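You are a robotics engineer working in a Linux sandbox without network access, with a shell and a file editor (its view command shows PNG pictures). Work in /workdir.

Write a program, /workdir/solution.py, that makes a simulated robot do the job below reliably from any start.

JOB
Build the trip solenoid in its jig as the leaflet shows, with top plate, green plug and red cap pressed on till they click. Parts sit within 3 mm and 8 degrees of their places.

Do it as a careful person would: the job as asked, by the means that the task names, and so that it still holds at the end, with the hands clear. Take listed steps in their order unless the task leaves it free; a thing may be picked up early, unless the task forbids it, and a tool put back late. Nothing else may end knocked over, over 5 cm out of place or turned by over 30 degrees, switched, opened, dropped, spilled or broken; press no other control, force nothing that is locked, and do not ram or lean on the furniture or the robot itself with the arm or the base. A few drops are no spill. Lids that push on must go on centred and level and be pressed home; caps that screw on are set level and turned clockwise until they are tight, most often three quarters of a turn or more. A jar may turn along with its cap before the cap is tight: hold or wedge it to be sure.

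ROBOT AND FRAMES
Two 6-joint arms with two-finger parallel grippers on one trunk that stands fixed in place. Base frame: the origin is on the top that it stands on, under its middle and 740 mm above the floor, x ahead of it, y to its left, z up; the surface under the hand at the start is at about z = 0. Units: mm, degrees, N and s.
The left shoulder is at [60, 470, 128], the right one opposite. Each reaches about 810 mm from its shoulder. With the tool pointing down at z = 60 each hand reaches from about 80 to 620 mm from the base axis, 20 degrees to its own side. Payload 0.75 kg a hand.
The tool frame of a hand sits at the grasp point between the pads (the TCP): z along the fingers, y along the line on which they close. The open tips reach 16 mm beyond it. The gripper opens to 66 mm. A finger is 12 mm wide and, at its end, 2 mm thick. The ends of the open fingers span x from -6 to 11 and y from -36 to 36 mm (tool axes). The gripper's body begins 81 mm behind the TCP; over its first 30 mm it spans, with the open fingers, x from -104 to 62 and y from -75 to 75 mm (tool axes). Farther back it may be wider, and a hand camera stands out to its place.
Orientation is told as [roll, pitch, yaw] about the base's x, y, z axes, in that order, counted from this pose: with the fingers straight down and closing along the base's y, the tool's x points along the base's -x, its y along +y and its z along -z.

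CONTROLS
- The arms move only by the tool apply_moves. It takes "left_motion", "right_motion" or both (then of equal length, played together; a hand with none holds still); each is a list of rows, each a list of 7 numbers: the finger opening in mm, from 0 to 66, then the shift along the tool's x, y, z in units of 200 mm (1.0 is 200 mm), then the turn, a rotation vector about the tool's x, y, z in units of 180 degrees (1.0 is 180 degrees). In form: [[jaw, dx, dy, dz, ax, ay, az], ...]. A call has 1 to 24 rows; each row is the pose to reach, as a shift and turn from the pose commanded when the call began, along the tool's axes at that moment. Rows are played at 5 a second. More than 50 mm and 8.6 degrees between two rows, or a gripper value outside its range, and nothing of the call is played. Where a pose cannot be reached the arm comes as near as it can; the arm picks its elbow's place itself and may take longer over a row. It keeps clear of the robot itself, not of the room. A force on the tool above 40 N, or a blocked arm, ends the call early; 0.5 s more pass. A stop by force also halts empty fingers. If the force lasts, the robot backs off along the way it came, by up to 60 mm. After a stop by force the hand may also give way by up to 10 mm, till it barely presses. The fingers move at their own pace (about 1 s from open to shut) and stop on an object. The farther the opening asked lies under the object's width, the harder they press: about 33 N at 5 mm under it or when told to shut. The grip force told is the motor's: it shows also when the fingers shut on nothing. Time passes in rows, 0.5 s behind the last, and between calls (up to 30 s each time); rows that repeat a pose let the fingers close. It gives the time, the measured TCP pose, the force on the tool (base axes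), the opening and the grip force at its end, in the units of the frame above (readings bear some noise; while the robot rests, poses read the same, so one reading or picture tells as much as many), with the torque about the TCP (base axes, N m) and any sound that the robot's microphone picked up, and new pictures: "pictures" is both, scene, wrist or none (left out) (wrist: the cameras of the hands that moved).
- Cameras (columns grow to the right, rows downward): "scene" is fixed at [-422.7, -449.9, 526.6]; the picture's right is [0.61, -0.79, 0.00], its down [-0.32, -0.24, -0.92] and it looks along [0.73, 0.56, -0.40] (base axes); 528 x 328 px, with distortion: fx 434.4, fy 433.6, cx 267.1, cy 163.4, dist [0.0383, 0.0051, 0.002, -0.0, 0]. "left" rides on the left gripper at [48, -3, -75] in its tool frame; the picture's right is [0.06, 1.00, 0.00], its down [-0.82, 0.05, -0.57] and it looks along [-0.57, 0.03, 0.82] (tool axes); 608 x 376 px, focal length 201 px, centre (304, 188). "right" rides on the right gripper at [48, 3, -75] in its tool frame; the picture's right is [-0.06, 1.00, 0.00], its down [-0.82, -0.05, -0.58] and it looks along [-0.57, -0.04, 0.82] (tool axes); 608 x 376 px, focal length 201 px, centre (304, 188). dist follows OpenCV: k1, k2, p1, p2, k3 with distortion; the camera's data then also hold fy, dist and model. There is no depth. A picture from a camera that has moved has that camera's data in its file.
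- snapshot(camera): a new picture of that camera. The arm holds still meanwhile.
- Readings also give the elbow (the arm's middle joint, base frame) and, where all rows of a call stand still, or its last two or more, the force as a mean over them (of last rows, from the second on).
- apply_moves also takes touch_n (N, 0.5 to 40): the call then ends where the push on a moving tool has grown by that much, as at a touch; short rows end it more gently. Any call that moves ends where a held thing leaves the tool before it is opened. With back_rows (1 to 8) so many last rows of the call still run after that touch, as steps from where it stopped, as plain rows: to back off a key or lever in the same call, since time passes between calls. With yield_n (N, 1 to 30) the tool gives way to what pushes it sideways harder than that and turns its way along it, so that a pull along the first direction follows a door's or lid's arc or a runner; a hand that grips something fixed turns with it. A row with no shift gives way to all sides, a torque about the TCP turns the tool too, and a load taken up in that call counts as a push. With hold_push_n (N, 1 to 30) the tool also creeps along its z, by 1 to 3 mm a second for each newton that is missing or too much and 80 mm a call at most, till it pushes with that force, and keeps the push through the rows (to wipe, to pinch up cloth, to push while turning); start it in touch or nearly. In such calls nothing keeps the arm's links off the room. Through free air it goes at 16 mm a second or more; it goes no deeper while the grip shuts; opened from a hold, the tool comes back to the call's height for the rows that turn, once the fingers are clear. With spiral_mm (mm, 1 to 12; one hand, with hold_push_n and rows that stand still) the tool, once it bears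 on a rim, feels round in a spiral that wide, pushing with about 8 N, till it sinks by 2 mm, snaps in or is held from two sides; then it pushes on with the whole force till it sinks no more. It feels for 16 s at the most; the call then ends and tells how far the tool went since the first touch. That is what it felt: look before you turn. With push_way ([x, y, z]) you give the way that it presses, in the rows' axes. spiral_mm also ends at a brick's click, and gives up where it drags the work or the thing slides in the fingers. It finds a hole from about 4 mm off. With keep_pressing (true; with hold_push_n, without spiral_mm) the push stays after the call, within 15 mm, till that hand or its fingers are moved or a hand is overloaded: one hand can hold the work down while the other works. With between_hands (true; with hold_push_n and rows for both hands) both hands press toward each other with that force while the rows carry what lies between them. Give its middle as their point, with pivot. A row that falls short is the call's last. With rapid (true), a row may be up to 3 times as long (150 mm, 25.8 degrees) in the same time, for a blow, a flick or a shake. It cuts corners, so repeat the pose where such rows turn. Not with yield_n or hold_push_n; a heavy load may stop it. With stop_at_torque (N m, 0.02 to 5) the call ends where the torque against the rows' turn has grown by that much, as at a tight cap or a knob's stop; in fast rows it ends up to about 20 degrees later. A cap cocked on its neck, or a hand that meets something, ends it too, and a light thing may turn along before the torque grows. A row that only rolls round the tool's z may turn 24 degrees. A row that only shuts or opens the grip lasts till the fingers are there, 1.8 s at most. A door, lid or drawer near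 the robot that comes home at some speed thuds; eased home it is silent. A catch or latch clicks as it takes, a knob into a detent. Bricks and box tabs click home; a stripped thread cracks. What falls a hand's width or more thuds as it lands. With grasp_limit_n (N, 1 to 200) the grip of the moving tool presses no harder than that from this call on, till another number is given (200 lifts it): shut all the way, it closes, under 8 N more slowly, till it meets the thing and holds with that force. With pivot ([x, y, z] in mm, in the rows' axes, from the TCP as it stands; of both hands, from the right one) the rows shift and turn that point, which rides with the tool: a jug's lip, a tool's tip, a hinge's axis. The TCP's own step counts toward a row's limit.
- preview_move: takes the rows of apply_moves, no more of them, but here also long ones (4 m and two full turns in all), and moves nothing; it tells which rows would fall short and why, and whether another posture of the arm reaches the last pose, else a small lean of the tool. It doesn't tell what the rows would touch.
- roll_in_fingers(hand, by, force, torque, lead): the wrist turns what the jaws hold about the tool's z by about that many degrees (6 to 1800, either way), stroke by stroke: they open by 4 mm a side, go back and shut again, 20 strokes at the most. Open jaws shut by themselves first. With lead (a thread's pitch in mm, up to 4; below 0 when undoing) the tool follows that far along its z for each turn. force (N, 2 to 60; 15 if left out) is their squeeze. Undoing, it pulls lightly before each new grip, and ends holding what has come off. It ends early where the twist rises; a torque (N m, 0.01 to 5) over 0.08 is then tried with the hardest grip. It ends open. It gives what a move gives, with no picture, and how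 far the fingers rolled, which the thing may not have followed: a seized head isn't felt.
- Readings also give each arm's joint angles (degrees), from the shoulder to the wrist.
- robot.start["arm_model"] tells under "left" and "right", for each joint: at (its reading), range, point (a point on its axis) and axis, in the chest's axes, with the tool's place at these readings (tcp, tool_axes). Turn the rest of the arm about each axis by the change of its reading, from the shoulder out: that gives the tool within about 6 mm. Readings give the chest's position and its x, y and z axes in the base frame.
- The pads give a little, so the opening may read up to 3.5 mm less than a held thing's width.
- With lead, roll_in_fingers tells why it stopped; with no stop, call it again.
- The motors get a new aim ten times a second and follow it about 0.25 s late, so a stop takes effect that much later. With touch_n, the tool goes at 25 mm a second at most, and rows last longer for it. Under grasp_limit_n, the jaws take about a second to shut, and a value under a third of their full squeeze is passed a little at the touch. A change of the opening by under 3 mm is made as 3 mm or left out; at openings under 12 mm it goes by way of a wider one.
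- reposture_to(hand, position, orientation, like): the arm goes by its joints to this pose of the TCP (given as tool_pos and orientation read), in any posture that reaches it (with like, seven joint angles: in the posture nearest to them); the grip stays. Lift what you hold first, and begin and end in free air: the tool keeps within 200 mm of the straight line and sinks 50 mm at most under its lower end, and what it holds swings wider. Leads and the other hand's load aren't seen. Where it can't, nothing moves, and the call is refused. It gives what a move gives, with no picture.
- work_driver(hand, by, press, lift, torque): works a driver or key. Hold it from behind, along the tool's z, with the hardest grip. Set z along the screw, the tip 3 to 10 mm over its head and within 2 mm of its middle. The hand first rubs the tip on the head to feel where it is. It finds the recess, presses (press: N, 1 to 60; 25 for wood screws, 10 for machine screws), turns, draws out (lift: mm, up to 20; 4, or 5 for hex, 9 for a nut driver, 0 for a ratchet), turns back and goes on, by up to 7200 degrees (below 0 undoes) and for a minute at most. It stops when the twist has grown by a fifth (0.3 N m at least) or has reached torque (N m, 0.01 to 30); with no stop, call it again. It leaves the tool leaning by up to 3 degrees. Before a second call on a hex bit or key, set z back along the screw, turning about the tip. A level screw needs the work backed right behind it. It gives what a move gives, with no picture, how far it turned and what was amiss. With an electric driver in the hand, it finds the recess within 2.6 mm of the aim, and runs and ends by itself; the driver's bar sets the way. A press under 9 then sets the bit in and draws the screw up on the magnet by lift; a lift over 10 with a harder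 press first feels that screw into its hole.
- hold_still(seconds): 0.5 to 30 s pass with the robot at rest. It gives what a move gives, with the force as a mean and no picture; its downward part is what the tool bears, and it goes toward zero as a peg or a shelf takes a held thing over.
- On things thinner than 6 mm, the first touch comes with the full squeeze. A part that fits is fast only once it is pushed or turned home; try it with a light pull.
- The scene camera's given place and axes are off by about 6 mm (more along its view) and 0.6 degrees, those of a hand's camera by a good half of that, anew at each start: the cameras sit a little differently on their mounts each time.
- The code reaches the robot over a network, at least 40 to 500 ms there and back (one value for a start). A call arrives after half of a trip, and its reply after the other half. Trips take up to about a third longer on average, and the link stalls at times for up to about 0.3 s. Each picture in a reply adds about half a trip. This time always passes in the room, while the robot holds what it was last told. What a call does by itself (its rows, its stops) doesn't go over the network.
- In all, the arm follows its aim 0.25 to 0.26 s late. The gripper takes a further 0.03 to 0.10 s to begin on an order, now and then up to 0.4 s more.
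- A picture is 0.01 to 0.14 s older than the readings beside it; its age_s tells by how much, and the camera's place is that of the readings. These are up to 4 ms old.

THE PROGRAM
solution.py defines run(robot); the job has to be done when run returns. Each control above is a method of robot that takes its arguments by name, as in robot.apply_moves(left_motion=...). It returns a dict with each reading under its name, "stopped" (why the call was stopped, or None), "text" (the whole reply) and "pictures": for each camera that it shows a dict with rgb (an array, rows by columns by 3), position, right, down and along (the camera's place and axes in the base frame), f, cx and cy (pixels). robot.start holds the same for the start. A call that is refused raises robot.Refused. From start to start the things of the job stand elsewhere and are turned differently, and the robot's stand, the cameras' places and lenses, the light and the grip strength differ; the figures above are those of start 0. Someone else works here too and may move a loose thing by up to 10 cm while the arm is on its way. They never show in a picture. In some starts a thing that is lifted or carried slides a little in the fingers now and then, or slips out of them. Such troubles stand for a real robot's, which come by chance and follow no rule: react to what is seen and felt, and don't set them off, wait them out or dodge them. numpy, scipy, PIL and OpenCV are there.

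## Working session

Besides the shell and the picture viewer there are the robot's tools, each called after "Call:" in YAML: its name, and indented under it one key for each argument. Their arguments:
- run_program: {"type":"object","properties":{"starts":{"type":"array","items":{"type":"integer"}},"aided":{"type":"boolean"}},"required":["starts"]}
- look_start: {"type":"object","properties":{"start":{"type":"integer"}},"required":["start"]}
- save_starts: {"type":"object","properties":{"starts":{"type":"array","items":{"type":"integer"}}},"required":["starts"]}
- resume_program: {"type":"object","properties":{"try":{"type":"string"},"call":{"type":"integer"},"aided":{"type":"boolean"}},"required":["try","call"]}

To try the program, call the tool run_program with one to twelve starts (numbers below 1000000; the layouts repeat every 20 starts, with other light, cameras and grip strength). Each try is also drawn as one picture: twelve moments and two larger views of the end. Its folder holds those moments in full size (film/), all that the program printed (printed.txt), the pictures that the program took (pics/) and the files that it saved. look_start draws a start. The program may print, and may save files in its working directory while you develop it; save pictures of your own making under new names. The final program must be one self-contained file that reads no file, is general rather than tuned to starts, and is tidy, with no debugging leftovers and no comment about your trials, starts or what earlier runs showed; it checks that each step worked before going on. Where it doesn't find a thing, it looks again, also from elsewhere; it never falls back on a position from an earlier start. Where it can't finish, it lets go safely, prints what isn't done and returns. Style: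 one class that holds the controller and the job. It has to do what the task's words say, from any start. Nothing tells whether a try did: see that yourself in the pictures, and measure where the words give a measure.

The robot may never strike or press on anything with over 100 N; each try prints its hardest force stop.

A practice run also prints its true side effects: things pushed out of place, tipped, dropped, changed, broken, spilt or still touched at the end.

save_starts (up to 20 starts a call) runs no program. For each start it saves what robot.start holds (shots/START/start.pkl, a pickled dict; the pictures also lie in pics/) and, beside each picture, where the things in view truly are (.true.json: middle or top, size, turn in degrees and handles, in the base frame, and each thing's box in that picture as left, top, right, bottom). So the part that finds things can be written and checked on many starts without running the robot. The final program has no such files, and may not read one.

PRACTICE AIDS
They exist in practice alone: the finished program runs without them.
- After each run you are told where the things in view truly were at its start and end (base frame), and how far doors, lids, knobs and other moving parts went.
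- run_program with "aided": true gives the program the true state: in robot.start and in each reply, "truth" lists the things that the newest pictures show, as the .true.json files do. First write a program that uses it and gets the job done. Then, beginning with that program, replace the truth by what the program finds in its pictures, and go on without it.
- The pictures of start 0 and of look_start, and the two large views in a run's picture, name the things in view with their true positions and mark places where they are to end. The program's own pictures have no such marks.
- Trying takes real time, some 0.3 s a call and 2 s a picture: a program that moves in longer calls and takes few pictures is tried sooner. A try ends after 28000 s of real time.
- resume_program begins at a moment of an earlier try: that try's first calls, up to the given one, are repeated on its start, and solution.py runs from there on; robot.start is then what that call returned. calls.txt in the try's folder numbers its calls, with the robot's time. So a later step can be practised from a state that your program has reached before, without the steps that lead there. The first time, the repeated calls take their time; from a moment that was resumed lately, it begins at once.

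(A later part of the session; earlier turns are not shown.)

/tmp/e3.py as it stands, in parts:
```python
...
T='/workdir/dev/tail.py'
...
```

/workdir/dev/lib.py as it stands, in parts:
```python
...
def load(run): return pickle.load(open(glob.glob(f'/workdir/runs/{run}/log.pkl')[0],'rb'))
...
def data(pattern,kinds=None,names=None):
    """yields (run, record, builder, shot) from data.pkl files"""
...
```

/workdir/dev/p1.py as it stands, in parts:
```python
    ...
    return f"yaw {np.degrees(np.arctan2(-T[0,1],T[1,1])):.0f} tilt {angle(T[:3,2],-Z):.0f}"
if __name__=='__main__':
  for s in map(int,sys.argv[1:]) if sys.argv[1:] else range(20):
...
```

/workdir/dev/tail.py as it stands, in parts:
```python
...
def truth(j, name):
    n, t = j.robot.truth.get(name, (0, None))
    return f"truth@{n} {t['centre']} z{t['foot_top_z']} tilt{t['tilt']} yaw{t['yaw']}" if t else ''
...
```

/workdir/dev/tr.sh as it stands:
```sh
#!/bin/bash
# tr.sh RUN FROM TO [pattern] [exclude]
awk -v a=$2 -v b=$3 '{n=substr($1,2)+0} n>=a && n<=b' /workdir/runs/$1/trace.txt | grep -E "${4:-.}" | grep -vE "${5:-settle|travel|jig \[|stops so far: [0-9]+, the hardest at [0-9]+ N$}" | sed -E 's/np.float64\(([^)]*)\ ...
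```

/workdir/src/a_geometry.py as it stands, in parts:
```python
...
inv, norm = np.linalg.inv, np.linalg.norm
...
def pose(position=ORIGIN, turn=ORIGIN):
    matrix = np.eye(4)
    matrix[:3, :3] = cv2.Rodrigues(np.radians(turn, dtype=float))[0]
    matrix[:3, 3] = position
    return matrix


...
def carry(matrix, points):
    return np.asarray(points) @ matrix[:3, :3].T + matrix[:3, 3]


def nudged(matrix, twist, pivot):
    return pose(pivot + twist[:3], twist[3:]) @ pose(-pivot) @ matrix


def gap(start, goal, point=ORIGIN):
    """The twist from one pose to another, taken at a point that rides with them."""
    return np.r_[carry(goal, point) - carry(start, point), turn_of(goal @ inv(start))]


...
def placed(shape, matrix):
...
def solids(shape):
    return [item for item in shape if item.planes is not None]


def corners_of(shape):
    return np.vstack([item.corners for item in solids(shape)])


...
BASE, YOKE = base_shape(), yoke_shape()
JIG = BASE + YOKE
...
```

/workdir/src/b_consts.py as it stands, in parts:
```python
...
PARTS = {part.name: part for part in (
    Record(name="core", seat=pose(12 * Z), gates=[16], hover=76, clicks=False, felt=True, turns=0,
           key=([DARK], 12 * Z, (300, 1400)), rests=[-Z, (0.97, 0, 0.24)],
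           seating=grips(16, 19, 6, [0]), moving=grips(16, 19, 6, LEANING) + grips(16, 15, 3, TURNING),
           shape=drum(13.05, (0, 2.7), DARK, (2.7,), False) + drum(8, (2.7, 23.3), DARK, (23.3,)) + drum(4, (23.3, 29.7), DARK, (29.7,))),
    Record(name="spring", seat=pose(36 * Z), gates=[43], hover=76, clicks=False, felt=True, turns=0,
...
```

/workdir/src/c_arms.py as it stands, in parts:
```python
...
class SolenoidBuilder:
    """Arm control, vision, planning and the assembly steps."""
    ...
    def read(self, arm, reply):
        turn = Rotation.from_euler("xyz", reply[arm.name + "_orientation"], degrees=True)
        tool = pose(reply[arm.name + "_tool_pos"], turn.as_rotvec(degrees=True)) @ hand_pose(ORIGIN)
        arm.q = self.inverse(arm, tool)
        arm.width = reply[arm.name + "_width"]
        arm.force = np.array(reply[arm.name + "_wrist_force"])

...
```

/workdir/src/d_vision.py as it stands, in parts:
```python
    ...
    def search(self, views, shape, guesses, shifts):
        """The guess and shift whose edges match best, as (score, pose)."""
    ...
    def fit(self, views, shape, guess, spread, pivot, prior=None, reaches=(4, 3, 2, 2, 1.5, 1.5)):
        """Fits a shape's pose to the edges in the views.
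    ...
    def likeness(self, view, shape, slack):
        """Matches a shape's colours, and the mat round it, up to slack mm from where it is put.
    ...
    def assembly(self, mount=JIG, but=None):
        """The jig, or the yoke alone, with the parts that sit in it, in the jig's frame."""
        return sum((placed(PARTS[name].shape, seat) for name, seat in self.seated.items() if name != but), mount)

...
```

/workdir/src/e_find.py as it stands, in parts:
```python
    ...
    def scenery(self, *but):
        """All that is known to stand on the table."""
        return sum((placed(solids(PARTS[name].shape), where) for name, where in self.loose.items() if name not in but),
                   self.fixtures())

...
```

```bash
cd /workdir && cat > dev/q1.py <<'E'
exec(open('/workdir/dev/lib.py').read())
for run,d,j,shot in data('025_* 02[0-3]_*',['track'],['plate','plug']):
    if d.slack not in (12,) or d.pose[2,2]<.9: continue
    part=PARTS[d.name]
    view=j.view(shot,j.scenery(d.name))
    L=[j.likeness(view,placed(solids(part.shape),d.pose@pose(turn=a*Z)),1.5)[0] for a in range(0,180,30)]
    print(run,d.name,d.n,np.array(L),round(d.score,2), 'BAD' if max(L)>L[0]+.03 else '')
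E
python dev/q1.py | awk '{print}' | cut -c1-110 | head -50
```

```text
020_start0 plate 152 [0.96 0.73 0.67 0.55 0.68 0.73] 0.86 
020_start0 plate 171 [0.95 0.65 0.65 0.63 0.58 0.72] 0.85 
020_start0 plug 273 [0.06 0.06 0.06 0.06 0.06 0.06] 0.84 
020_start18 plate 173 [0.95 0.71 0.6  0.62 0.66 0.68] 0.68 
020_start18 plate 186 [0.94 0.72 0.57 0.61 0.66 0.65] 0.83 
020_start18 plug 256 [0.92 0.75 0.63 0.35 0.59 0.75] 0.69 
020_start18 plug 366 [0.49 0.41 0.37 0.32 0.38 0.41] 0.33 
020_start6 plate 133 [0.93 0.69 0.67 0.61 0.58 0.72] 0.87 
020_start6 plate 146 [0.92 0.71 0.66 0.52 0.67 0.7 ] 0.77 
020_start6 plug 211 [0.77 0.76 0.57 0.51 0.66 0.77] 0.43 
020_start6 plug 419 [0.91 0.79 0.61 0.33 0.61 0.78] 0.79 
021_start1 plate 162 [0.92 0.71 0.67 0.53 0.65 0.7 ] 0.65 
021_start1 plate 177 [0.94 0.71 0.58 0.63 0.68 0.66] 0.89 
021_start1 plug 243 [0.87 0.72 0.61 0.35 0.56 0.74] 0.66 
021_start18 plate 307 [0.94 0.71 0.58 0.6  0.65 0.63] 0.49 
021_start18 plate 322 [0.94 0.72 0.58 0.61 0.67 0.65] 0.84 
021_start18 plug 421 [0.91 0.75 0.61 0.35 0.59 0.76] 0.69 
021_start2 plate 133 [0.95 0.67 0.67 0.6  0.6  0.74] 0.78 
021_start2 plug 221 [0.9  0.75 0.62 0.35 0.57 0.74] 0.72 
021_start3 plate 145 [0.95 0.72 0.61 0.63 0.66 0.69] 0.84 
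021_start3 plate 161 [0.95 0.73 0.57 0.6  0.67 0.67] 0.82 
021_start3 plug 219 [0.91 0.78 0.62 0.36 0.58 0.76] 0.78 
021_start5 plate 294 [0.96 0.72 0.58 0.63 0.66 0.66] 0.9 
021_start5 plate 309 [0.94 0.65 0.65 0.63 0.59 0.71] 0.86 
021_start5 plug 376 [0.92 0.75 0.61 0.36 0.57 0.77] 0.77 
021_start7 plate 145 [0.93 0.66 0.66 0.62 0.6  0.74] 0.83 
021_start7 plate 159 [0.2  0.2  0.21 0.2  0.2  0.21] 0.0 
021_start7 plate 172 [0.92 0.7  0.67 0.55 0.64 0.73] 0.74 
021_start7 plug 229 [0.89 0.79 0.57 0.35 0.62 0.79] 0.65 
021_start7 plug 297 [0.89 0.76 0.55 0.32 0.58 0.75] 0.66 
021_start7 plug 487 [0.89 0.78 0.55 0.32 0.56 0.74] 0.6 
021_start7 plug 672 [0.88 0.77 0.58 0.32 0.57 0.75] 0.65 
021_start7 plug 877 [0.86 0.76 0.56 0.31 0.57 0.76] 0.61 
021_start7 plug 1050 [0.87 0.76 0.57 0.32 0.56 0.74] 0.61 
021_start7 plug 1267 [0.87 0.76 0.55 0.32 0.58 0.76] 0.53 
021_start7 plug 1292 [0.88 0.77 0.56 0.32 0.57 0.74] 0.54 
021_start7 plug 1524 [0.91 0.76 0.56 0.32 0.57 0.75] 0.46 
021_start7 plug 1552 [0.86 0.74 0.55 0.31 0.57 0.74] 0.61 
021_start7 plug 1580 [0.87 0.77 0.54 0.32 0.58 0.76] 0.51 
021_start7 plug 1607 [0.86 0.76 0.57 0.32 0.57 0.74] 0.53 
021_start7 plug 1632 [0.88 0.77 0.56 0.32 0.57 0.73] 0.62 
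023_start7 plug 223 [0.88 0.77 0.61 0.38 0.6  0.77] 0.71 
023_start7 plug 299 [0.88 0.76 0.6  0.34 0.57 0.74] 0.67 
025_start10 plate 136 [0.95 0.65 0.67 0.64 0.61 0.74] 0.79 
025_start10 plug 268 [0.92 0.76 0.62 0.37 0.58 0.74] 0.83 
025_start12 plate 197 [0.95 0.67 0.67 0.63 0.58 0.74] 0.92 
025_start12 plug 286 [0.91 0.77 0.63 0.4  0.56 0.75] 0.84 
025_start14 plate 190 [0.93 0.72 0.65 0.54 0.67 0.72] 0.89 
025_start14 plug 264 [0.94 0.78 0.59 0.37 0.63 0.78] 0.93 
025_start15 plate 176 [0.94 0.67 0.66 0.6  0.6  0.72] 0.9 
```

```bash
cd /workdir && n=$(grep "THREAD plate 73" runs/025_start10/trace.txt | head -1 | sed 's/\[\([0-9]*\).*/\1/'); W=130 dev/tr.sh 025_start10 $((n-56)) $((n+3)) 'descend|THREAD|jig|hold|feed' 'settle' | cut -c1-190
```

```text
[150] descend 102.5 to 94.6 short -1.2 xy [-0.06 0.07 1.31 1.15 0. ] F [2.1 -2.4 -3.9]
[150] THREAD plate 100 at 93.8 calls 6
[152] hold w25.3 [2.27 0.06 25.55] axis [-0.2 -0.1] d [0.01 -0.04 0. -0. -0.06] sup 0.77/271 slid 0.77 [-0.06 0.16 -0.15 -0.06] tr
[152] jig [0.72 -0.81 -0.7 0.5 0.23 0.1 ] yoke [0.07 -0.04 0.07] 0.61 sup 0.71/1038
[153] descend 94.5 to 86.3 short -0.3 xy [-0.25 -0.27 0.87 0.46 -0.29] F [3.9 -6.7 -1.1]
[153] THREAD plate 92 at 86.7 calls 3
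[154] feed 76 at 79.2 calls 1 [0.64 -0.08 -0.13 0. -0.01] F [1.1 -2.8 0.4]
[156] hold w25.3 [2.47 -0.16 25.47] axis [-0.19 -0.11] d [0.2 -0.22 -0.08 -0.01 0.39] sup 0.67/257 slid 0.68 [0.16 -0.06 -0.18 0.3
[156] jig [0.34 -1.07 -0.55 0.91 0.15 0.13] yoke [0.01 -0.17 0.05] 0.63 sup 0.70/1016
[162] descend 75.3 to 67.4 short 5.2 xy [0.75 -0.31 -0.04 0.81 0.08] F [2.9 -4.6 -1.2]
[165] descend 76.0 to 67.4 short 5.1 xy [0.92 -0.87 -0.1 1.12 0.08] F [4.9 -7.4 4.5]
[168] descend 75.0 to 67.5 short 3.8 xy [0.74 1.05 0.46 1.55 0.18] F [-2.5 4.9 -2.1]
[169] descend 71.3 to 64.5 short 6.8 xy [0.96 0.63 0.3 1.8 -0.12] F [-2.7 4.3 1. ]
[175] hold w25.3 [2.08 0.13 25.46] axis [-0.19 -0.09] d [-0.39 0.28 -0.02 0. -0.34] sup 0.75/251 slid 0.75 [-0.07 -0.56 0.21 -0.19
[175] jig [0.69 -1.54 -0.52 1.06 0.46 -0.08] yoke [0.05 -0.46 -0.09] 0.57 sup 0.69/1020
[176] descend 74.5 to 67.5 short 5.0 xy [1.23 -0.9 0.09 0.2 0.11] F [3.4 -4.6 1.9]
[179] descend 74.5 to 67.5 short 4.4 xy [0.25 -0.21 0.62 0.27 0.09] F [-0.7 2.7 -1.3]
[185] descend 75.5 to 67.5 short 5.0 xy [1.32 -0.38 0.82 0.73 -0.02] F [-0.1 -0.1 -3.3]
[187] hold w25.3 [2.06 0.08 25.44] axis [-0.18 -0.09] d [-0.02 -0.05 -0.02 -0. -0.09] sup 0.70/252 slid 0.73 [-0.11 -0.03 -0.54 -0
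[187] jig [0.6 -1.52 -0.33 1.03 0.24 -0.12] yoke [0.09 -0.4 -0.2 ] 0.57 sup 0.64/1070
[188] descend 74.6 to 67.7 short 4.7 xy [0.24 -0.5 0.76 0.9 0.11] F [-0.7 -1.3 -1.1]
[192] descend 75.3 to 67.7 short 4.9 xy [0.8 -1.32 -0.1 -0.03 -0.05] F [3.1 -2.7 -1.8]
[195] descend 74.8 to 67.7 short 4.7 xy [0.76 -1.42 -0.59 0.04 0.07] F [4.1 -6.7 0.7]
[198] hold w25.3 [2.1 0.14 25.51] axis [-0.2 -0.09] d [0.04 0.06 0.07 0.02 0.25] sup 0.76/251 slid 0.75 [-0.01 0.2 0.11 0.19] trut
[198] jig [0.78 -1.1 -0.63 0.64 0.36 -0.2 ] yoke [0.03 -0.3 -0.19] 0.64 sup 0.70/1019
[202] descend 76.3 to 67.4 short 4.9 xy [0.04 -0.82 0.59 -0.44 -0.03] F [-4. 7.3 -5.1]
[205] descend 75.4 to 67.4 short -0.7 xy [1.08 0.4 1.37 0.44 0.17] F [4.4 -6.3 -2. ]
[205] THREAD plate 73 at 67.3 calls 51
[206] descend 66.7 to 59.9 short 5.7 xy [-0.2 0.8 1.4 0.57 0.17] F [-2.9 3. 0.5]
```

```bash
cd /workdir && cat > dev/q2.py <<'E'
exec(open('/workdir/dev/lib.py').read())
import re
for f in sorted(glob.glob('runs/025_*/data.pkl')+glob.glob('runs/02[013]_*/data.pkl')):
    run=f.split('/')[1]; D=pickle.load(open(f,'rb'))[0]
    tr=open(f'runs/{run}/trace.txt').read()
    m=re.search(r'\[(\d+)\]\s+THREAD plate 7\d at ([\d.]+) calls (\d+)',tr)
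    if not m: continue
    n,c=int(m[1]),int(m[3])
    out=[]
    for d in D:
        if d['kind']=='hold' and d['name']=='plate' and n-c<=d['n']<=n and 'plate' in d['truth'] and 'yoke' in d['truth']:
            p,y=d['truth']['plate'],d['truth']['yoke']
            out.append((p['centre'][0]-y['centre'][0]-8,p['centre'][1]-y['centre'][1],round((p['yaw']-y['yaw']+90)%180-90,1),p['tilt']))
    print(run,c,out)
print(D[-1]['truth'].keys(), D[-1]['truth'].get('yoke'))
E
python dev/q2.py
```

```text
020_start0 38 [(1.0, -3.0, 0.0, 1), (1.0, -3.0, 0.0, 1), (2.0, -3.0, -1.0, 1)]
020_start18 15 [(1.0, -2.0, 0.0, 2)]
020_start6 2 [(2.0, -1.0, 0.0, 1)]
021_start1 15 [(2.0, 2.0, 1.0, 1), (1.0, 1.0, 0.0, 0)]
021_start18 42 [(1.0, -2.0, 0.0, 1), (1.0, -2.0, 0.0, 0), (3.0, -2.0, 0.0, 1)]
021_start2 7 [(0.0, 0.0, 0.0, 0)]
021_start3 4 [(1.0, -1.0, 0.0, 1)]
021_start5 15 [(1.0, -1.0, 0.0, 1)]
021_start7 4 [(1.0, -1.0, 0.0, 2)]
025_start10 51 [(1.0, -1.0, 0.0, 1), (1.0, -3.0, 0.0, 0), (1.0, -2.0, -1.0, 0), (1.0, -1.0, -1.0, 1)]
025_start12 38 [(1.0, 1.0, 0.0, 1), (2.0, 1.0, 0.0, 1), (2.0, 1.0, 0.0, 0)]
025_start14 2 [(1.0, 1.0, 0.0, 0)]
025_start15 9 [(1.0, 0.0, 0.0, 1)]
025_start17 16 [(2.0, -1.0, 0.0, 2)]
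025_start19 3 [(1.0, 0.0, 0.0, 1)]
025_start4 4 [(1.0, 0.0, 0.0, 1)]
025_start8 44 [(1.0, 2.0, 0.0, 0), (1.0, 1.0, 0.0, 0), (2.0, 1.0, 0.0, 0)]
025_start9 2 [(1.0, -1.0, -1.0, 1)]
dict_keys(['core', 'spring', 'coil', 'plunger', 'plate', 'plug', 'cap', 'yoke', 'leaflet']) {'name': 'solenoid yoke', 'centre': [342.0, 50.0, 41.0], 'size': [54.0, 67.0, 65.0], 'yaw': -90.0, 'tilt': 0, 'foot_top_z': [8.0, 73.0]}
```

```bash
cd /workdir && cat > dev/q3.py <<'E'
exec(open('/workdir/dev/lib.py').read())
import re,collections
ST=load('011_start21')[0]
R=collections.defaultdict(list)
for f in sorted(sum((glob.glob(f'runs/{p}_*/data.pkl') for p in sys.argv[1:]),[])):
    run=f.split('/')[1]; D=pickle.load(open(f,'rb'))[0]
    tr=open(f'runs/{run}/trace.txt').read()
    jig={int(m[1]):np.array(m[2].split(),float) for m in re.finditer(r'\[(\d+)\]\s+jig \[([^\]]*)\]',tr)}
    j=SolenoidBuilder(Record(start=ST))
    for d in D:
        if d['kind']=='hold' and d['n'] in jig and d['name'] in d['truth'] and 'yoke' in d['truth']:
            a=[a for a in j.arms if a.name==d['arm']][0]
            a.offsets,a.links,a.shoulder=d['offsets'],d['links'],d['shoulder']
            tool=j.tool(a,d['q']); J=nudged(d['jig'],jig[d['n']],carry(d['jig'],50*Z))
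            part=PARTS[d['name']]; P=inv(J)@tool@d['pose']
            c=corners_of(part.shape); mid=carry(P,(c.min(0)+c.max(0))/2)
            p,y=d['truth'][d['name']],d['truth']['yoke']
            true=np.array(p['centre'])-[y['centre'][0]+8.1,y['centre'][1],0]
            e=mid-true; T=inv(J)@tool; yaw=np.degrees(np.arctan2(-T[1,0],-T[0,0]))
            R[d['name']].append((run,d['arm'],yaw,P[2,3],e,carry(pose(turn=-yaw*Z),e)))
for name,rows in R.items():
    print(name)
    for run in sorted({r[0] for r in rows}):
        rr=[r for r in rows if r[0]==run]
        print('  ',run,rr[0][1][0],f'yaw {rr[-1][2]:5.0f} n {len(rr):2d}','jig',np.mean([r[4] for r in rr],0).round(1),'hand',np.mean([r[5] for r in rr],0).round(1)[:2],'sd',np.std([r[5] for r in rr],0).round(1))
E
python dev/q3.py 025
```

```text
core
   025_start10 l yaw   -90 n  2 jig [ 0.3 -0.3 -1.7] hand [0.3 0.3] sd [0.3 0.  1.1]
   025_start11 l yaw   -90 n  2 jig [-0.1 -0.1 -1.9] hand [ 0.1 -0.1] sd [0.2 0.1 0. ]
   025_start12 r yaw    90 n  2 jig [ 0.2  0.  -1.1] hand [ 0.  -0.2] sd [0.2 0.  0.1]
   025_start13 l yaw   -90 n  2 jig [-0.7  0.4 -1.1] hand [-0.4 -0.7] sd [0.2 0.6 0.4]
   025_start14 r yaw    90 n  2 jig [ 0.2 -0.1 -1.5] hand [-0.1 -0.2] sd [0.3 0.3 0.6]
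   025_start15 r yaw    90 n  2 jig [ 0.4 -0.3 -1.4] hand [-0.3 -0.3] sd [0.5 0.1 0.8]
   025_start16 l yaw   -90 n  2 jig [ 0.3  0.1 -1.4] hand [-0.1  0.3] sd [0.5 0.1 0.2]
   025_start17 l yaw   -90 n  2 jig [ 0.3  0.4 -1.2] hand [-0.4  0.3] sd [0.1 0.4 0. ]
   025_start19 r yaw    90 n  2 jig [ 0.1 -0.2 -0.9] hand [-0.2 -0.1] sd [0.2 0.  0.6]
   025_start4 l yaw   -90 n  2 jig [ 0.3  0.2 -1.4] hand [-0.2  0.3] sd [0.4 0.2 0.3]
   025_start8 r yaw    90 n  2 jig [ 0.  -0.4 -0.8] hand [-0.4 -0. ] sd [0.3 0.3 0.1]
   025_start9 l yaw   -90 n  2 jig [ 0.3  0.2 -1.8] hand [-0.2  0.3] sd [0.5 0.4 0.6]
spring
   025_start10 l yaw   -90 n  2 jig [ 0.   1.2 -0.9] hand [-1.2  0. ] sd [0.7 0.2 1.5]
   025_start11 l yaw   -90 n  2 jig [-0.7 -0.  -6.6] hand [ 0.  -0.7] sd [0.3 0.  6. ]
   025_start12 r yaw    90 n  2 jig [-0.3  0.2 -1.2] hand [0.2 0.3] sd [0.6 0.1 1.4]
   025_start13 l yaw   -90 n  2 jig [-0.2  0.8 -0.5] hand [-0.8 -0.2] sd [0.3 0.2 0.2]
   025_start14 r yaw    90 n  2 jig [ 0.4 -0.1 -1.2] hand [-0.1 -0.4] sd [0.5 0.1 0.9]
   025_start15 l yaw   -90 n  2 jig [-0.1 -0.8 -1.7] hand [ 0.8 -0.1] sd [1.3 0.1 1.5]
   025_start16 l yaw   -90 n  2 jig [-0.4  0.9 -1.4] hand [-0.9 -0.4] sd [0.3 0.2 1.1]
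   025_start17 l yaw   -90 n  2 jig [-0.3  0.6 -0.9] hand [-0.6 -0.3] sd [0.  0.1 0.6]
   025_start19 r yaw    90 n  3 jig [ 0.   0.3 -2.7] hand [ 0.3 -0. ] sd [1.  0.2 2.4]
   025_start4 l yaw   -90 n  2 jig [-0.1  0.6 -1.5] hand [-0.6 -0.1] sd [0.8 0.1 1.9]
   025_start8 l yaw   -90 n  2 jig [ 0.4 -0.2 -0.9] hand [0.2 0.4] sd [0.3 0.1 1. ]
   025_start9 l yaw   -90 n  2 jig [-0.3  0.  -2. ] hand [-0.  -0.3] sd [0.8 0.4 1.2]
coil
   025_start10 l yaw    90 n  4 jig [-0.1  0.8 -0.4] hand [0.8 0.1] sd [0.5 0.3 0.3]
   025_start12 r yaw    90 n  4 jig [ 0.4 -0.2 -0.9] hand [-0.2 -0.4] sd [0.3 0.2 0.2]
   025_start13 l yaw   -89 n  8 jig [-1.   0.5 -0.3] hand [-0.5 -1. ] sd [0.5 0.3 0.5]
   025_start14 r yaw    89 n  5 jig [-0.5 -0.7 -0.1] hand [-0.7  0.5] sd [0.2 0.6 0.5]
   025_start15 l yaw   -90 n  4 jig [ 0.4 -0.3 -0.9] hand [0.3 0.4] sd [0.5 0.2 0.2]
   025_start16 l yaw   -90 n  3 jig [-9.5 -7.7 -0.6] hand [ 7.7 -9.5] sd [0.5 0.4 0.1]
   025_start17 l yaw   -90 n  4 jig [ 0.1  0.9 -0.3] hand [-0.9  0.1] sd [0.3 0.1 0.3]
   025_start19 r yaw    90 n  4 jig [ 0.2 -0.7 -0.7] hand [-0.7 -0.2] sd [0.2 0.5 0.5]
   025_start4 l yaw   -90 n  4 jig [-0.2  0.7 -0.1] hand [-0.7 -0.2] sd [0.8 0.3 0.1]
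   025_start8 l yaw   -90 n  4 jig [ 0.2 -0.4 -1.1] hand [0.4 0.2] sd [0.3 0.2 0.3]
   025_start9 l yaw   -90 n  4 jig [-0.2  1.2 -0.5] hand [-1.2 -0.2] sd [0.7 0.3 0.2]
plunger
   025_start10 l yaw   -60 n  2 jig [-0.1  1.   0.2] hand [-1.   0.4] sd [0.  0.6 0.2]
   025_start12 r yaw    60 n  2 jig [-1.1 -0.8  0.1] hand [-1.2  0.6] sd [0.5 0.1 0.4]
   025_start14 r yaw    45 n  2 jig [ 0.2 -1.2 -0.1] hand [-0.7 -1. ] sd [0.4 0.1 0.2]
   025_start15 r yaw    60 n  2 jig [-0.8  0.3 -0. ] hand [-0.2  0.8] sd [0.4 0.1 0.8]
   025_start17 l yaw   -60 n  2 jig [-0.9  1.9  0. ] hand [-2.1  0.2] sd [0.  0.1 0.3]
   025_start19 r yaw    60 n  2 jig [-1.3 -1.3  0.7] hand [-1.8  0.5] sd [0.4 0.1 0.3]
   025_start4 r yaw   180 n  2 jig [-0.3  0.9  0.1] hand [ 0.3 -0.9] sd [0.2 0.1 0.2]
   025_start8 r yaw    60 n  5 jig [-1.2 -0.6  0.3] hand [-1.1  0.7] sd [0.4 0.3 0.5]
   025_start9 l yaw   -60 n  2 jig [-0.3  0.4  0. ] hand [-0.5 -0.1] sd [0.1 0.2 0.3]
plate
   025_start10 l yaw   -60 n  7 jig [-0.7  1.7  0.1] hand [-1.8  0.3] sd [0.5 0.5 0.3]
   025_start12 r yaw    30 n  6 jig [-1.6 -1.4  0.8] hand [-2.1 -0.4] sd [0.3 0.2 0.2]
   025_start14 r yaw    95 n  4 jig [-1.  -1.2 -0.3] hand [-1.2  1. ] sd [0.3 0.3 0.3]
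   025_start15 r yaw    30 n  4 jig [-1.4 -0.6  0.1] hand [-1.5  0.2] sd [0.3 0.2 0.3]
   025_start17 r yaw   -64 n  4 jig [-1.8  2.  -0.1] hand [-2.6 -0.7] sd [0.6 0.4 0.4]
   025_start19 r yaw    90 n  4 jig [-1.1  0.3 -0.7] hand [0.3 1.1] sd [0.4 0.6 0.4]
   025_start4 r yaw  -180 n  4 jig [-0.6  0.6 -0.1] hand [ 0.6 -0.6] sd [0.1 0.3 0.2]
   025_start8 r yaw    60 n  6 jig [-1.  -1.8  0. ] hand [-2.1  0. ] sd [0.6 0.3 0.4]
   025_start9 l yaw   -61 n  4 jig [-1.2  1.2 -0.5] hand [-1.6 -0.4] sd [0.2 0.2 0.3]
plug
   025_start10 l yaw     0 n  2 jig [-0.9  0.7 -0.5] hand [-0.9  0.7] sd [0.5 0.2 0. ]
   025_start12 l yaw    -1 n  2 jig [-0.6 -0.8 -0. ] hand [-0.6 -0.8] sd [0.6 0.3 0.1]
   025_start14 r yaw     1 n  2 jig [-0.5 -0.7 -0.2] hand [-0.5 -0.7] sd [0.3 0.4 0.3]
   025_start15 l yaw    -1 n  2 jig [-0.4 -0.4 -0.5] hand [-0.4 -0.4] sd [0.6 0.  0.7]
   025_start17 l yaw    -1 n  2 jig [-1.4  0.7  0.4] hand [-1.4  0.7] sd [0.4 0.2 0.4]
   025_start19 r yaw     1 n  2 jig [-1.4 -0.4 -0.2] hand [-1.4 -0.4] sd [0.8 0.1 0.2]
   025_start4 l yaw     0 n  2 jig [-0.8  0.6  0. ] hand [-0.8  0.6] sd [0.2 0.2 0. ]
   025_start8 l yaw     0 n  2 jig [-0.6 -0.6 -0.5] hand [-0.6 -0.6] sd [0.4 0.2 0.1]
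   025_start9 l yaw    -0 n  2 jig [-0.8  0.4 -0.7] hand [-0.8  0.4] sd [0.5 0.2 0.2]
cap
   025_start10 l yaw   -75 n  2 jig [-0.4  0.2 -0.8] hand [-0.3 -0.3] sd [0.4 0.1 0.5]
   025_start12 r yaw    75 n  2 jig [-0.4 -0.2 -0.5] hand [-0.3  0.3] sd [0.3 0.1 0.8]
   025_start14 r yaw    75 n  2 jig [-0.2 -1.  -1. ] hand [-1. -0.] sd [0.3 0.5 0.3]
   025_start15 r yaw    75 n 16 jig [-0.4  0.9 -0.8] hand [0.7 0.7] sd [0.6 0.5 0.7]
   025_start17 r yaw  -165 n  2 jig [-1.   0.9 -0.4] hand [ 0.7 -1.1] sd [0.1 0.1 0. ]
   025_start19 r yaw    75 n  2 jig [-0.4 -0.1 -0.3] hand [-0.2  0.4] sd [0.2 0.2 0.5]
   025_start4 l yaw   -75 n  2 jig [-0.9  1.2 -0.1] hand [-1.4 -0.5] sd [0.2 0.1 0.6]
   025_start8 r yaw    75 n  2 jig [-0.4 -0.6  0. ] hand [-0.6  0.2] sd [0.1 0.4 0.7]
   025_start9 l yaw   -75 n  2 jig [-0.4  0.9  0.1] hand [-1.  -0.2] sd [0.1 0.1 0.1]
```

```bash
cd /workdir && cat > dev/q4.py <<'E'
exec(open('/workdir/dev/lib.py').read())
import re,collections
out=[]
jigs={}
for run,d,j,shot in data('025_* 023_* 021_*',['hold']):
    if run not in jigs:
        tr=open(f'runs/{run}/trace.txt').read()
        jigs[run]={int(m[1]):np.array(m[2].split(),float) for m in re.finditer(r'\[(\d+)\]\s+jig \[([^\]]*)\]',tr)}
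    if d.n in jigs[run] and d.name in d.truth and 'yoke' in d.truth:
        if sum(o[0]==run and o[1].name==d.name for o in out)>=5: continue
        j.robot=None
        out.append((run,d,j,shot,nudged(d.jig,jigs[run][d.n],carry(d.jig,50*Z))))
pickle.dump([(r,d,j.__dict__,s,J) for r,d,j,s,J in out],open('dev/aims.pkl','wb')); print(len(out))
E
python dev/q4.py
cat > dev/q5.py <<'E'
exec(open('/workdir/dev/lib.py').read())
import collections
def aims():
    for r,d,st,s,J in pickle.load(open('dev/aims.pkl','rb')):
        if r=='025_start16' and d.name=='coil': continue
        j=SolenoidBuilder.__new__(SolenoidBuilder); j.__dict__.update(st); yield r,d,j,s,J
def err(d,j,s,J,held=None):
    tool=j.tool(s.arm,s.q); part=PARTS[d.name]; P=inv(J)@tool@(d.pose if held is None else held)
    c=corners_of(part.shape); mid=carry(P,(c.min(0)+c.max(0))/2)
    p,y=d.truth[d.name],d.truth['yoke']
    e=mid-(np.array(p['centre'])-[y['centre'][0]+8.1,y['centre'][1],0]); T=inv(J)@tool; yaw=np.degrees(np.arctan2(-T[1,0],-T[0,0]))
    H=pose(turn=-yaw*Z)
    return Record(e=e,h=carry(H,e),tilt=carry(H,gap(d.jig,J)[3:]),yaw=yaw,z=P[2,3],name=d.name)
def report(R,title=''):
    print(title)
    for name in PARTS:
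        rr=[r for r in R if r.name==name and abs(r.e).max()<5]
        if not rr: continue
        A=np.vstack([np.c_[np.eye(2),pose(turn=r.yaw*Z)[:2,:2]] for r in rr]); b=np.concatenate([r.e[:2] for r in rr])
        x=np.linalg.lstsq(np.vstack([A,.5*np.eye(4)]),np.r_[b,0,0,0,0],rcond=None)[0]
        print(f'  {name:8s} n {len(rr):3d} rms {np.sqrt((b**2).mean()*2):.2f} jig {x[:2]} hand {x[2:]} left {np.sqrt(((b-A@x)**2).mean()*2):.2f} z {np.mean([r.e[2] for r in rr]):.1f} tilt',np.mean([r.tilt for r in rr],0),np.std([r.tilt for r in rr],0))
if __name__=='__main__' and len(sys.argv)==1:
    report([err(d,j,s,J) for r,d,j,s,J in aims()])
E
python dev/q5.py
```

```text
325

  core     n  36 rms 0.60 jig [ 0.05 -0.1 ] hand [-0.05  0.  ] left 0.58 z -1.5 tilt [ 0.08 -0.26  0.07] [0.33 0.27 0.21]
  spring   n  35 rms 0.97 jig [-0.04 -0.02] hand [-0.25 -0.17] left 0.92 z -1.2 tilt [0.03 0.03 0.1 ] [0.21 0.31 0.22]
  coil     n  67 rms 0.98 jig [-0.18  0.15] hand [-0.36 -0.01] left 0.87 z -0.3 tilt [0.04 0.05 0.06] [0.26 0.4  0.23]
  plunger  n  33 rms 1.56 jig [-0.21  0.09] hand [-0.95  0.19] left 1.12 z -0.0 tilt [ 0.17  0.4  -0.03] [0.49 0.44 0.3 ]
  plate    n  66 rms 1.88 jig [-0.64  0.27] hand [-1.14 -0.  ] left 1.12 z -0.2 tilt [0.09 0.56 0.11] [0.39 0.6  0.2 ]
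  plug     n  45 rms 1.95 jig [0.44 0.09] hand [0.35 0.05] left 1.78 z -1.2 tilt [0.12 1.06 0.04] [0.39 0.3  0.57]
  cap      n  33 rms 0.98 jig [-0.31  0.33] hand [-0.25 -0.04] left 0.83 z -0.5 tilt [ 0.13 -0.04  0.13] [0.41 0.23 0.34]
```

```bash
cd /workdir && nproc && cat > dev/q6.py <<'E'
exec(open('/workdir/dev/q5.py').read())
from multiprocessing import Pool
A=list(aims())
def one(k):
    r,d,j,s,J=A[k]; out={}
    blockers=placed(PARTS[d.name].shape,j.tool(s.arm,s.q)@d.pose)
    mid=carry(J,30*Z)
    def yoke(jig,sp=(0.5,0.5,0.02,0.01,0.01,0.5),shape=None,bl=[]):
        return j.fit([j.view(s,blockers+placed(BASE,jig)+bl)],shape or j.assembly(YOKE),jig,sp,jig[:3,3],reaches=(2,1.5,1.5)).pose
    out['now']=J
    lev=pose(J[:3,3],gap(d.jig,J)[5]*Z); lev=pose(mid-carry(lev,30*Z))@lev
    for t in (0.02,0.05):
        f=j.fit([j.view(s,blockers)],j.assembly(),lev,(5,5,5,t,t,1.2),mid,reaches=(2,2,1.5,1.5)).pose
        out[f'tilt{t}']=yoke(f)
    seated=placed(j.assembly([]),J)
    f=j.fit([j.view(s,blockers+seated)],JIG,J,(5,5,5,1.2,1.2,1.2),mid,reaches=(2,2,1.5,1.5)).pose
    out['bare']=yoke(f,shape=YOKE,bl=seated)
    out['free']=yoke(J,(2,2,2,1,1,1))
    out['barefree']=yoke(J,(2,2,2,1,1,1),YOKE,seated)
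    return {k:err(d,j,s,v) for k,v in out.items()}
cv2.setNumThreads(1)
R=Pool(4).map(one,range(len(A)))
for k in R[0]: report([r[k] for r in R],k)
E
OMP_NUM_THREADS=1 python dev/q6.py 0
```

```text
2
now
  core     n  36 rms 0.60 jig [ 0.05 -0.1 ] hand [-0.05  0.  ] left 0.58 z -1.5 tilt [ 0.08 -0.26  0.07] [0.33 0.27 0.21]
  spring   n  35 rms 0.97 jig [-0.04 -0.02] hand [-0.25 -0.17] left 0.92 z -1.2 tilt [0.03 0.03 0.1 ] [0.21 0.31 0.22]
  coil     n  67 rms 0.98 jig [-0.18  0.15] hand [-0.36 -0.01] left 0.87 z -0.3 tilt [0.04 0.05 0.06] [0.26 0.4  0.23]
  plunger  n  33 rms 1.56 jig [-0.21  0.09] hand [-0.95  0.19] left 1.12 z -0.0 tilt [ 0.17  0.4  -0.03] [0.49 0.44 0.3 ]
  plate    n  66 rms 1.88 jig [-0.64  0.27] hand [-1.14 -0.  ] left 1.12 z -0.2 tilt [0.09 0.56 0.11] [0.39 0.6  0.2 ]
  plug     n  45 rms 1.95 jig [0.44 0.09] hand [0.35 0.05] left 1.78 z -1.2 tilt [0.12 1.06 0.04] [0.39 0.3  0.57]
  cap      n  33 rms 0.98 jig [-0.31  0.33] hand [-0.25 -0.04] left 0.83 z -0.5 tilt [ 0.13 -0.04  0.13] [0.41 0.23 0.34]
tilt0.02
  core     n  36 rms 0.62 jig [-0.03 -0.14] hand [-0.09 -0.  ] left 0.60 z -1.5 tilt [ 0.   -0.    0.07] [0.01 0.   0.16]
  spring   n  35 rms 0.96 jig [-0.09 -0.02] hand [-0.21 -0.16] left 0.91 z -1.3 tilt [0.   0.   0.09] [0.   0.   0.16]
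  coil     n  67 rms 0.82 jig [-0.2   0.13] hand [-0.29 -0.06] left 0.71 z -0.4 tilt [ 0.  -0.   0.1] [0.   0.   0.23]
  plunger  n  33 rms 0.97 jig [-0.21 -0.06] hand [-0.52  0.1 ] left 0.73 z -0.2 tilt [ 0.    0.   -0.07] [0.01 0.   0.34]
  plate    n  66 rms 0.94 jig [-0.31 -0.01] hand [-0.49  0.  ] left 0.66 z -0.6 tilt [0.   0.   0.07] [0.   0.   0.21]
  plug     n  44 rms 2.04 jig [ 0.79 -0.13] hand [0.51 0.21] left 1.56 z -1.0 tilt [ 0.    0.01 -0.04] [0.01 0.   0.4 ]
  cap      n  33 rms 0.92 jig [-0.43  0.18] hand [-0.28 -0.15] left 0.71 z -0.2 tilt [ 0.   -0.    0.09] [0.01 0.   0.36]
tilt0.05
  core     n  36 rms 0.61 jig [-0.03 -0.14] hand [-0.09 -0.  ] left 0.60 z -1.5 tilt [ 0.01 -0.03  0.07] [0.03 0.02 0.16]
  spring   n  35 rms 0.96 jig [-0.09 -0.02] hand [-0.21 -0.16] left 0.91 z -1.3 tilt [0.   0.   0.09] [0.02 0.02 0.16]
  coil     n  67 rms 0.82 jig [-0.2   0.13] hand [-0.29 -0.06] left 0.71 z -0.5 tilt [ 0.  -0.   0.1] [0.01 0.02 0.23]
  plunger  n  33 rms 0.99 jig [-0.21 -0.05] hand [-0.54  0.1 ] left 0.74 z -0.2 tilt [ 0.01  0.02 -0.07] [0.03 0.03 0.33]
  plate    n  66 rms 0.96 jig [-0.33 -0.  ] hand [-0.5  0. ] left 0.67 z -0.6 tilt [0.01 0.02 0.07] [0.02 0.02 0.21]
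  plug     n  44 rms 2.02 jig [ 0.77 -0.13] hand [0.5  0.22] left 1.57 z -1.0 tilt [ 0.01  0.04 -0.03] [0.04 0.01 0.41]
  cap      n  33 rms 0.91 jig [-0.43  0.19] hand [-0.27 -0.14] left 0.70 z -0.3 tilt [ 0.01 -0.01  0.1 ] [0.04 0.02 0.35]
bare
  core     n  36 rms 0.63 jig [ 0.1 -0.1] hand [-0.01  0.  ] left 0.61 z -1.7 tilt [ 0.11 -0.31  0.07] [0.37 0.24 0.19]
  spring   n  35 rms 0.96 jig [0.04 0.  ] hand [-0.22 -0.16] left 0.92 z -1.3 tilt [ 0.07 -0.    0.09] [0.25 0.29 0.19]
  coil     n  67 rms 0.94 jig [-0.13  0.15] hand [-0.29 -0.03] left 0.86 z -0.5 tilt [ 0.04 -0.03  0.08] [0.28 0.4  0.24]
  plunger  n  33 rms 1.46 jig [-0.  0.] hand [-1.19 -0.03] left 0.83 z 0.1 tilt [0.01 0.53 0.03] [0.36 0.32 0.23]
  plate    n  66 rms 1.41 jig [-0.31  0.27] hand [-0.85 -0.07] left 0.97 z -0.2 tilt [0.04 0.37 0.11] [0.34 0.47 0.21]
  plug     n  46 rms 1.92 jig [0.33 0.12] hand [ 0.56 -0.  ] left 1.69 z -1.0 tilt [0.12 1.21 0.04] [0.35 0.35 0.26]
  cap      n  33 rms 1.44 jig [0.06 0.17] hand [-1.03 -0.15] left 1.00 z -0.4 tilt [0.03 0.28 0.1 ] [0.49 0.18 0.26]
free
  core     n  36 rms 0.59 jig [ 0.03 -0.1 ] hand [-0.06 -0.  ] left 0.58 z -1.7 tilt [ 0.07 -0.33  0.08] [0.35 0.3  0.2 ]
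  spring   n  35 rms 0.92 jig [ 0.02 -0.  ] hand [-0.19 -0.15] left 0.89 z -1.4 tilt [ 0.1 -0.1  0.1] [0.25 0.19 0.18]
  coil     n  67 rms 0.88 jig [-0.13  0.16] hand [-0.27 -0.  ] left 0.80 z -0.6 tilt [ 0.06 -0.06  0.05] [0.31 0.35 0.3 ]
  plunger  n  33 rms 1.50 jig [-0.12  0.01] hand [-0.92  0.22] left 1.11 z -0.1 tilt [ 0.2   0.37 -0.07] [0.58 0.44 0.35]
  plate    n  66 rms 1.90 jig [-0.55  0.29] hand [-1.03  0.05] left 1.33 z -0.4 tilt [0.16 0.45 0.09] [0.49 0.67 0.27]
  plug     n  44 rms 1.99 jig [ 0.7  -0.08] hand [0.25 0.21] left 1.74 z -1.1 tilt [0.06 0.45 0.01] [0.41 0.31 0.77]
  cap      n  33 rms 0.86 jig [-0.33  0.24] hand [ 0.05 -0.05] left 0.76 z -0.7 tilt [ 0.1  -0.32  0.12] [0.3  0.28 0.58]
barefree
  core     n  36 rms 0.59 jig [ 0.03 -0.1 ] hand [-0.06 -0.  ] left 0.58 z -1.7 tilt [ 0.07 -0.33  0.08] [0.35 0.3  0.2 ]
  spring   n  35 rms 0.92 jig [0.05 0.  ] hand [-0.2  -0.14] left 0.89 z -1.4 tilt [ 0.1  -0.1   0.09] [0.25 0.19 0.18]
  coil     n  67 rms 0.88 jig [-0.13  0.16] hand [-0.27 -0.  ] left 0.80 z -0.6 tilt [ 0.06 -0.06  0.04] [0.31 0.35 0.3 ]
  plunger  n  33 rms 1.83 jig [0.06 0.04] hand [-1.45  0.21] left 1.10 z 0.2 tilt [ 0.24  0.73 -0.02] [0.53 0.46 0.29]
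  plate    n  66 rms 1.47 jig [-0.29  0.29] hand [-0.7  -0.01] left 1.18 z -0.0 tilt [0.1  0.25 0.1 ] [0.36 0.58 0.34]
  plug     n  44 rms 1.98 jig [0.6  0.06] hand [0.64 0.01] left 1.54 z -1.4 tilt [-0.02  0.7  -0.03] [0.38 0.43 0.29]
  cap      n  33 rms 1.69 jig [0.34 0.55] hand [-1.04  0.06] left 1.25 z -0.1 tilt [0.17 0.08 0.07] [0.48 0.36 0.93]
```

```bash
cd /workdir && n=$(grep "THREAD coil 24" runs/025_start13/trace.txt | head -1 | sed 's/\[\([0-9]*\).*/\1/'); W=190 dev/tr.sh 025_start13 $((n-66)) $((n+8)) 'descend|THREAD|jig|hold|feed|INJ' 'settle' | sed -E 's/sup .*truth/truth/' | cut -c1-150
```

```text
[129] hold w38.6 [2.9 0.4 44.27] axis [-2.37 -0.38] d [-0.02 0. 0.02 -0.03 0.18] truth@129 [242, 99, 80] z[55, 105] tilt2 yaw-89.0
[129] jig [-0.06 -0.49 -0.16 0.52 -0.05 0.27] yoke [0.05 -0.08 0.14] 0.68 sup 0.72/621
[130] descend 55.5 to 46.8 short 0.4 xy [0.31 0.61 0.51 0.53 0.14] F [-0.9 2.7 -6.4]
[130] THREAD coil 52 at 47.4 calls 4
[131] feed 39 at 38.8 calls 1 [0.38 0.63 0.22 0.13 0.2 ] F [5.1 -10.1 -3.4]
[133] hold w38.6 [2.99 0.35 44.23] axis [-2.4 -0.34] d [0.09 -0.05 -0.04 0.03 -0.17] truth@133 [242, 100, 63] z[38, 88] tilt2 yaw-89.0
[133] jig [0.09 0.03 0.24 0.11 -0.23 0.45] yoke [0.06 -0.02 0.24] 0.66 sup 0.72/594
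[134] descend 38.8 to 31.2 short -0.4 xy [-0.29 -0.16 1.17 0.8 -0.1 ] F [1.7 -2.9 -6.6]
[134] THREAD coil 36 at 30.6 calls 3
[137] descend 24.3 to 15.2 short 9.1 xy [0.04 -0.67 -0.35 -0.48 -0.2 ] F [-4.9 6.9 0.8]
[140] hold w38.6 [2.92 0.34 44.22] axis [-2.39 -0.34] d [-0.06 -0.01 -0.01 -0. 0.17] truth@140 [242, 99, 51] z[25, 76] tilt3 yaw-89.0
[140] jig [0.24 -0.11 0.19 0.23 -0.15 0.53] yoke [0.09 -0.07 0.25] 0.65 sup 0.69/590
[141] descend 26.3 to 19.3 short 5.0 xy [-0.3 -0.59 -0.27 -0.53 0.05] F [-1.4 2. -3.1]
[146] descend 27.5 to 19.3 short 5.1 xy [-0.09 -0.06 0.12 -1.13 -0.05] F [-1.7 1.8 -2.2]
[151] descend 26.2 to 19.3 short 5.3 xy [0.12 -0.64 0.24 -0.14 0.02] F [-0.4 -2.3 -0.6]
[155] hold w38.6 [2.95 0.33 44.19] axis [-2.39 -0.33] d [0.03 -0.02 -0.03 -0. -0.02] truth@155 [243, 99, 52] z[27, 78] tilt3 yaw-89.0
[155] jig [-0.13 -0.2 -0.08 0.15 -0.19 0.42] yoke [0.08 -0.04 0.21] 0.68 sup 0.70/591
[156] descend 27.9 to 19.0 short 5.6 xy [0.12 0.08 0.21 0.09 -0.05] F [-0.3 0.9 0.1]
[159] descend 26.5 to 19.0 short 5.7 xy [-0.1 -1.01 0.41 -0.2 0.15] F [-1.2 0.5 -0.8]
[162] descend 26.5 to 19.0 short 5.7 xy [0.83 -0.38 0.21 -0. 0.05] F [-1.1 0.4 -1.5]
[164] hold w38.6 [2.97 0.32 44.18] axis [-2.39 -0.33] d [0.01 -0.01 -0.01 0. 0.04] truth@164 [242, 99, 51] z[26, 77] tilt3 yaw-89.0
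[164] jig [0.41 -0.22 -0.24 0.46 -0. 0.49] yoke [0.16 -0.1 0.33] 0.62 sup 0.65/591
[168] descend 27.1 to 18.8 short 5.6 xy [-0.49 -0.05 -0. -0.69 -0.14] F [-2.7 1.4 0.7]
[171] descend 27.0 to 18.8 short 5.6 xy [0.2 -0.88 0.1 -0.49 -0.05] F [-2.8 2.2 -2.1]
[178] descend 27.9 to 18.8 short 5.9 xy [0.23 0.34 -0.49 0.3 -0.25] F [1.4 -3. 4.8]
[185] hold w38.6 [2.97 0.33 44.18] axis [-2.39 -0.34] d [-0. 0.01 -0. 0. 0. ] truth@185 [243, 100, 52] z[26, 77] tilt3 yaw-89.0
[185] jig [-0.04 0.45 0.57 -0.4 -0.16 0.22] yoke [0.06 0.05 0.02] 0.67 sup 0.69/594
[187] descend 27.5 to 19.6 short 4.8 xy [-0.61 -0.78 0.56 -0.15 0.03] F [-2.8 4.1 -3.8]
[194] descend 29.0 to 19.6 short 0.3 xy [-0.35 -0.19 0.99 0.92 0. ] F [-3.3 4.2 -7.1]
[194] THREAD coil 24 at 19.3 calls 57
[194] feed 17 at 19.3 calls 60 [-1.61 0.34 0.99 0.92 0. ] F [-3.3 4.2 -7.1]
[195] descend 19.9 to 12.1 short 4.7 xy [-1.2 -0.27 1.09 0.81 -0.28] F [-3.3 4.1 -5.1]
[198] jig [0.04 -0.2 -0.15 0.12 -0.23 0.43] yoke [0.02 0.02 0.29] 0.71 sup 0.76/896
[198] INJIG coil [0.08 -0.03 0. -0.08 -0.11 -0.05] [0.9] truth@198 [241, 100, 40] z[16, 64] tilt0 yaw-90.0
```

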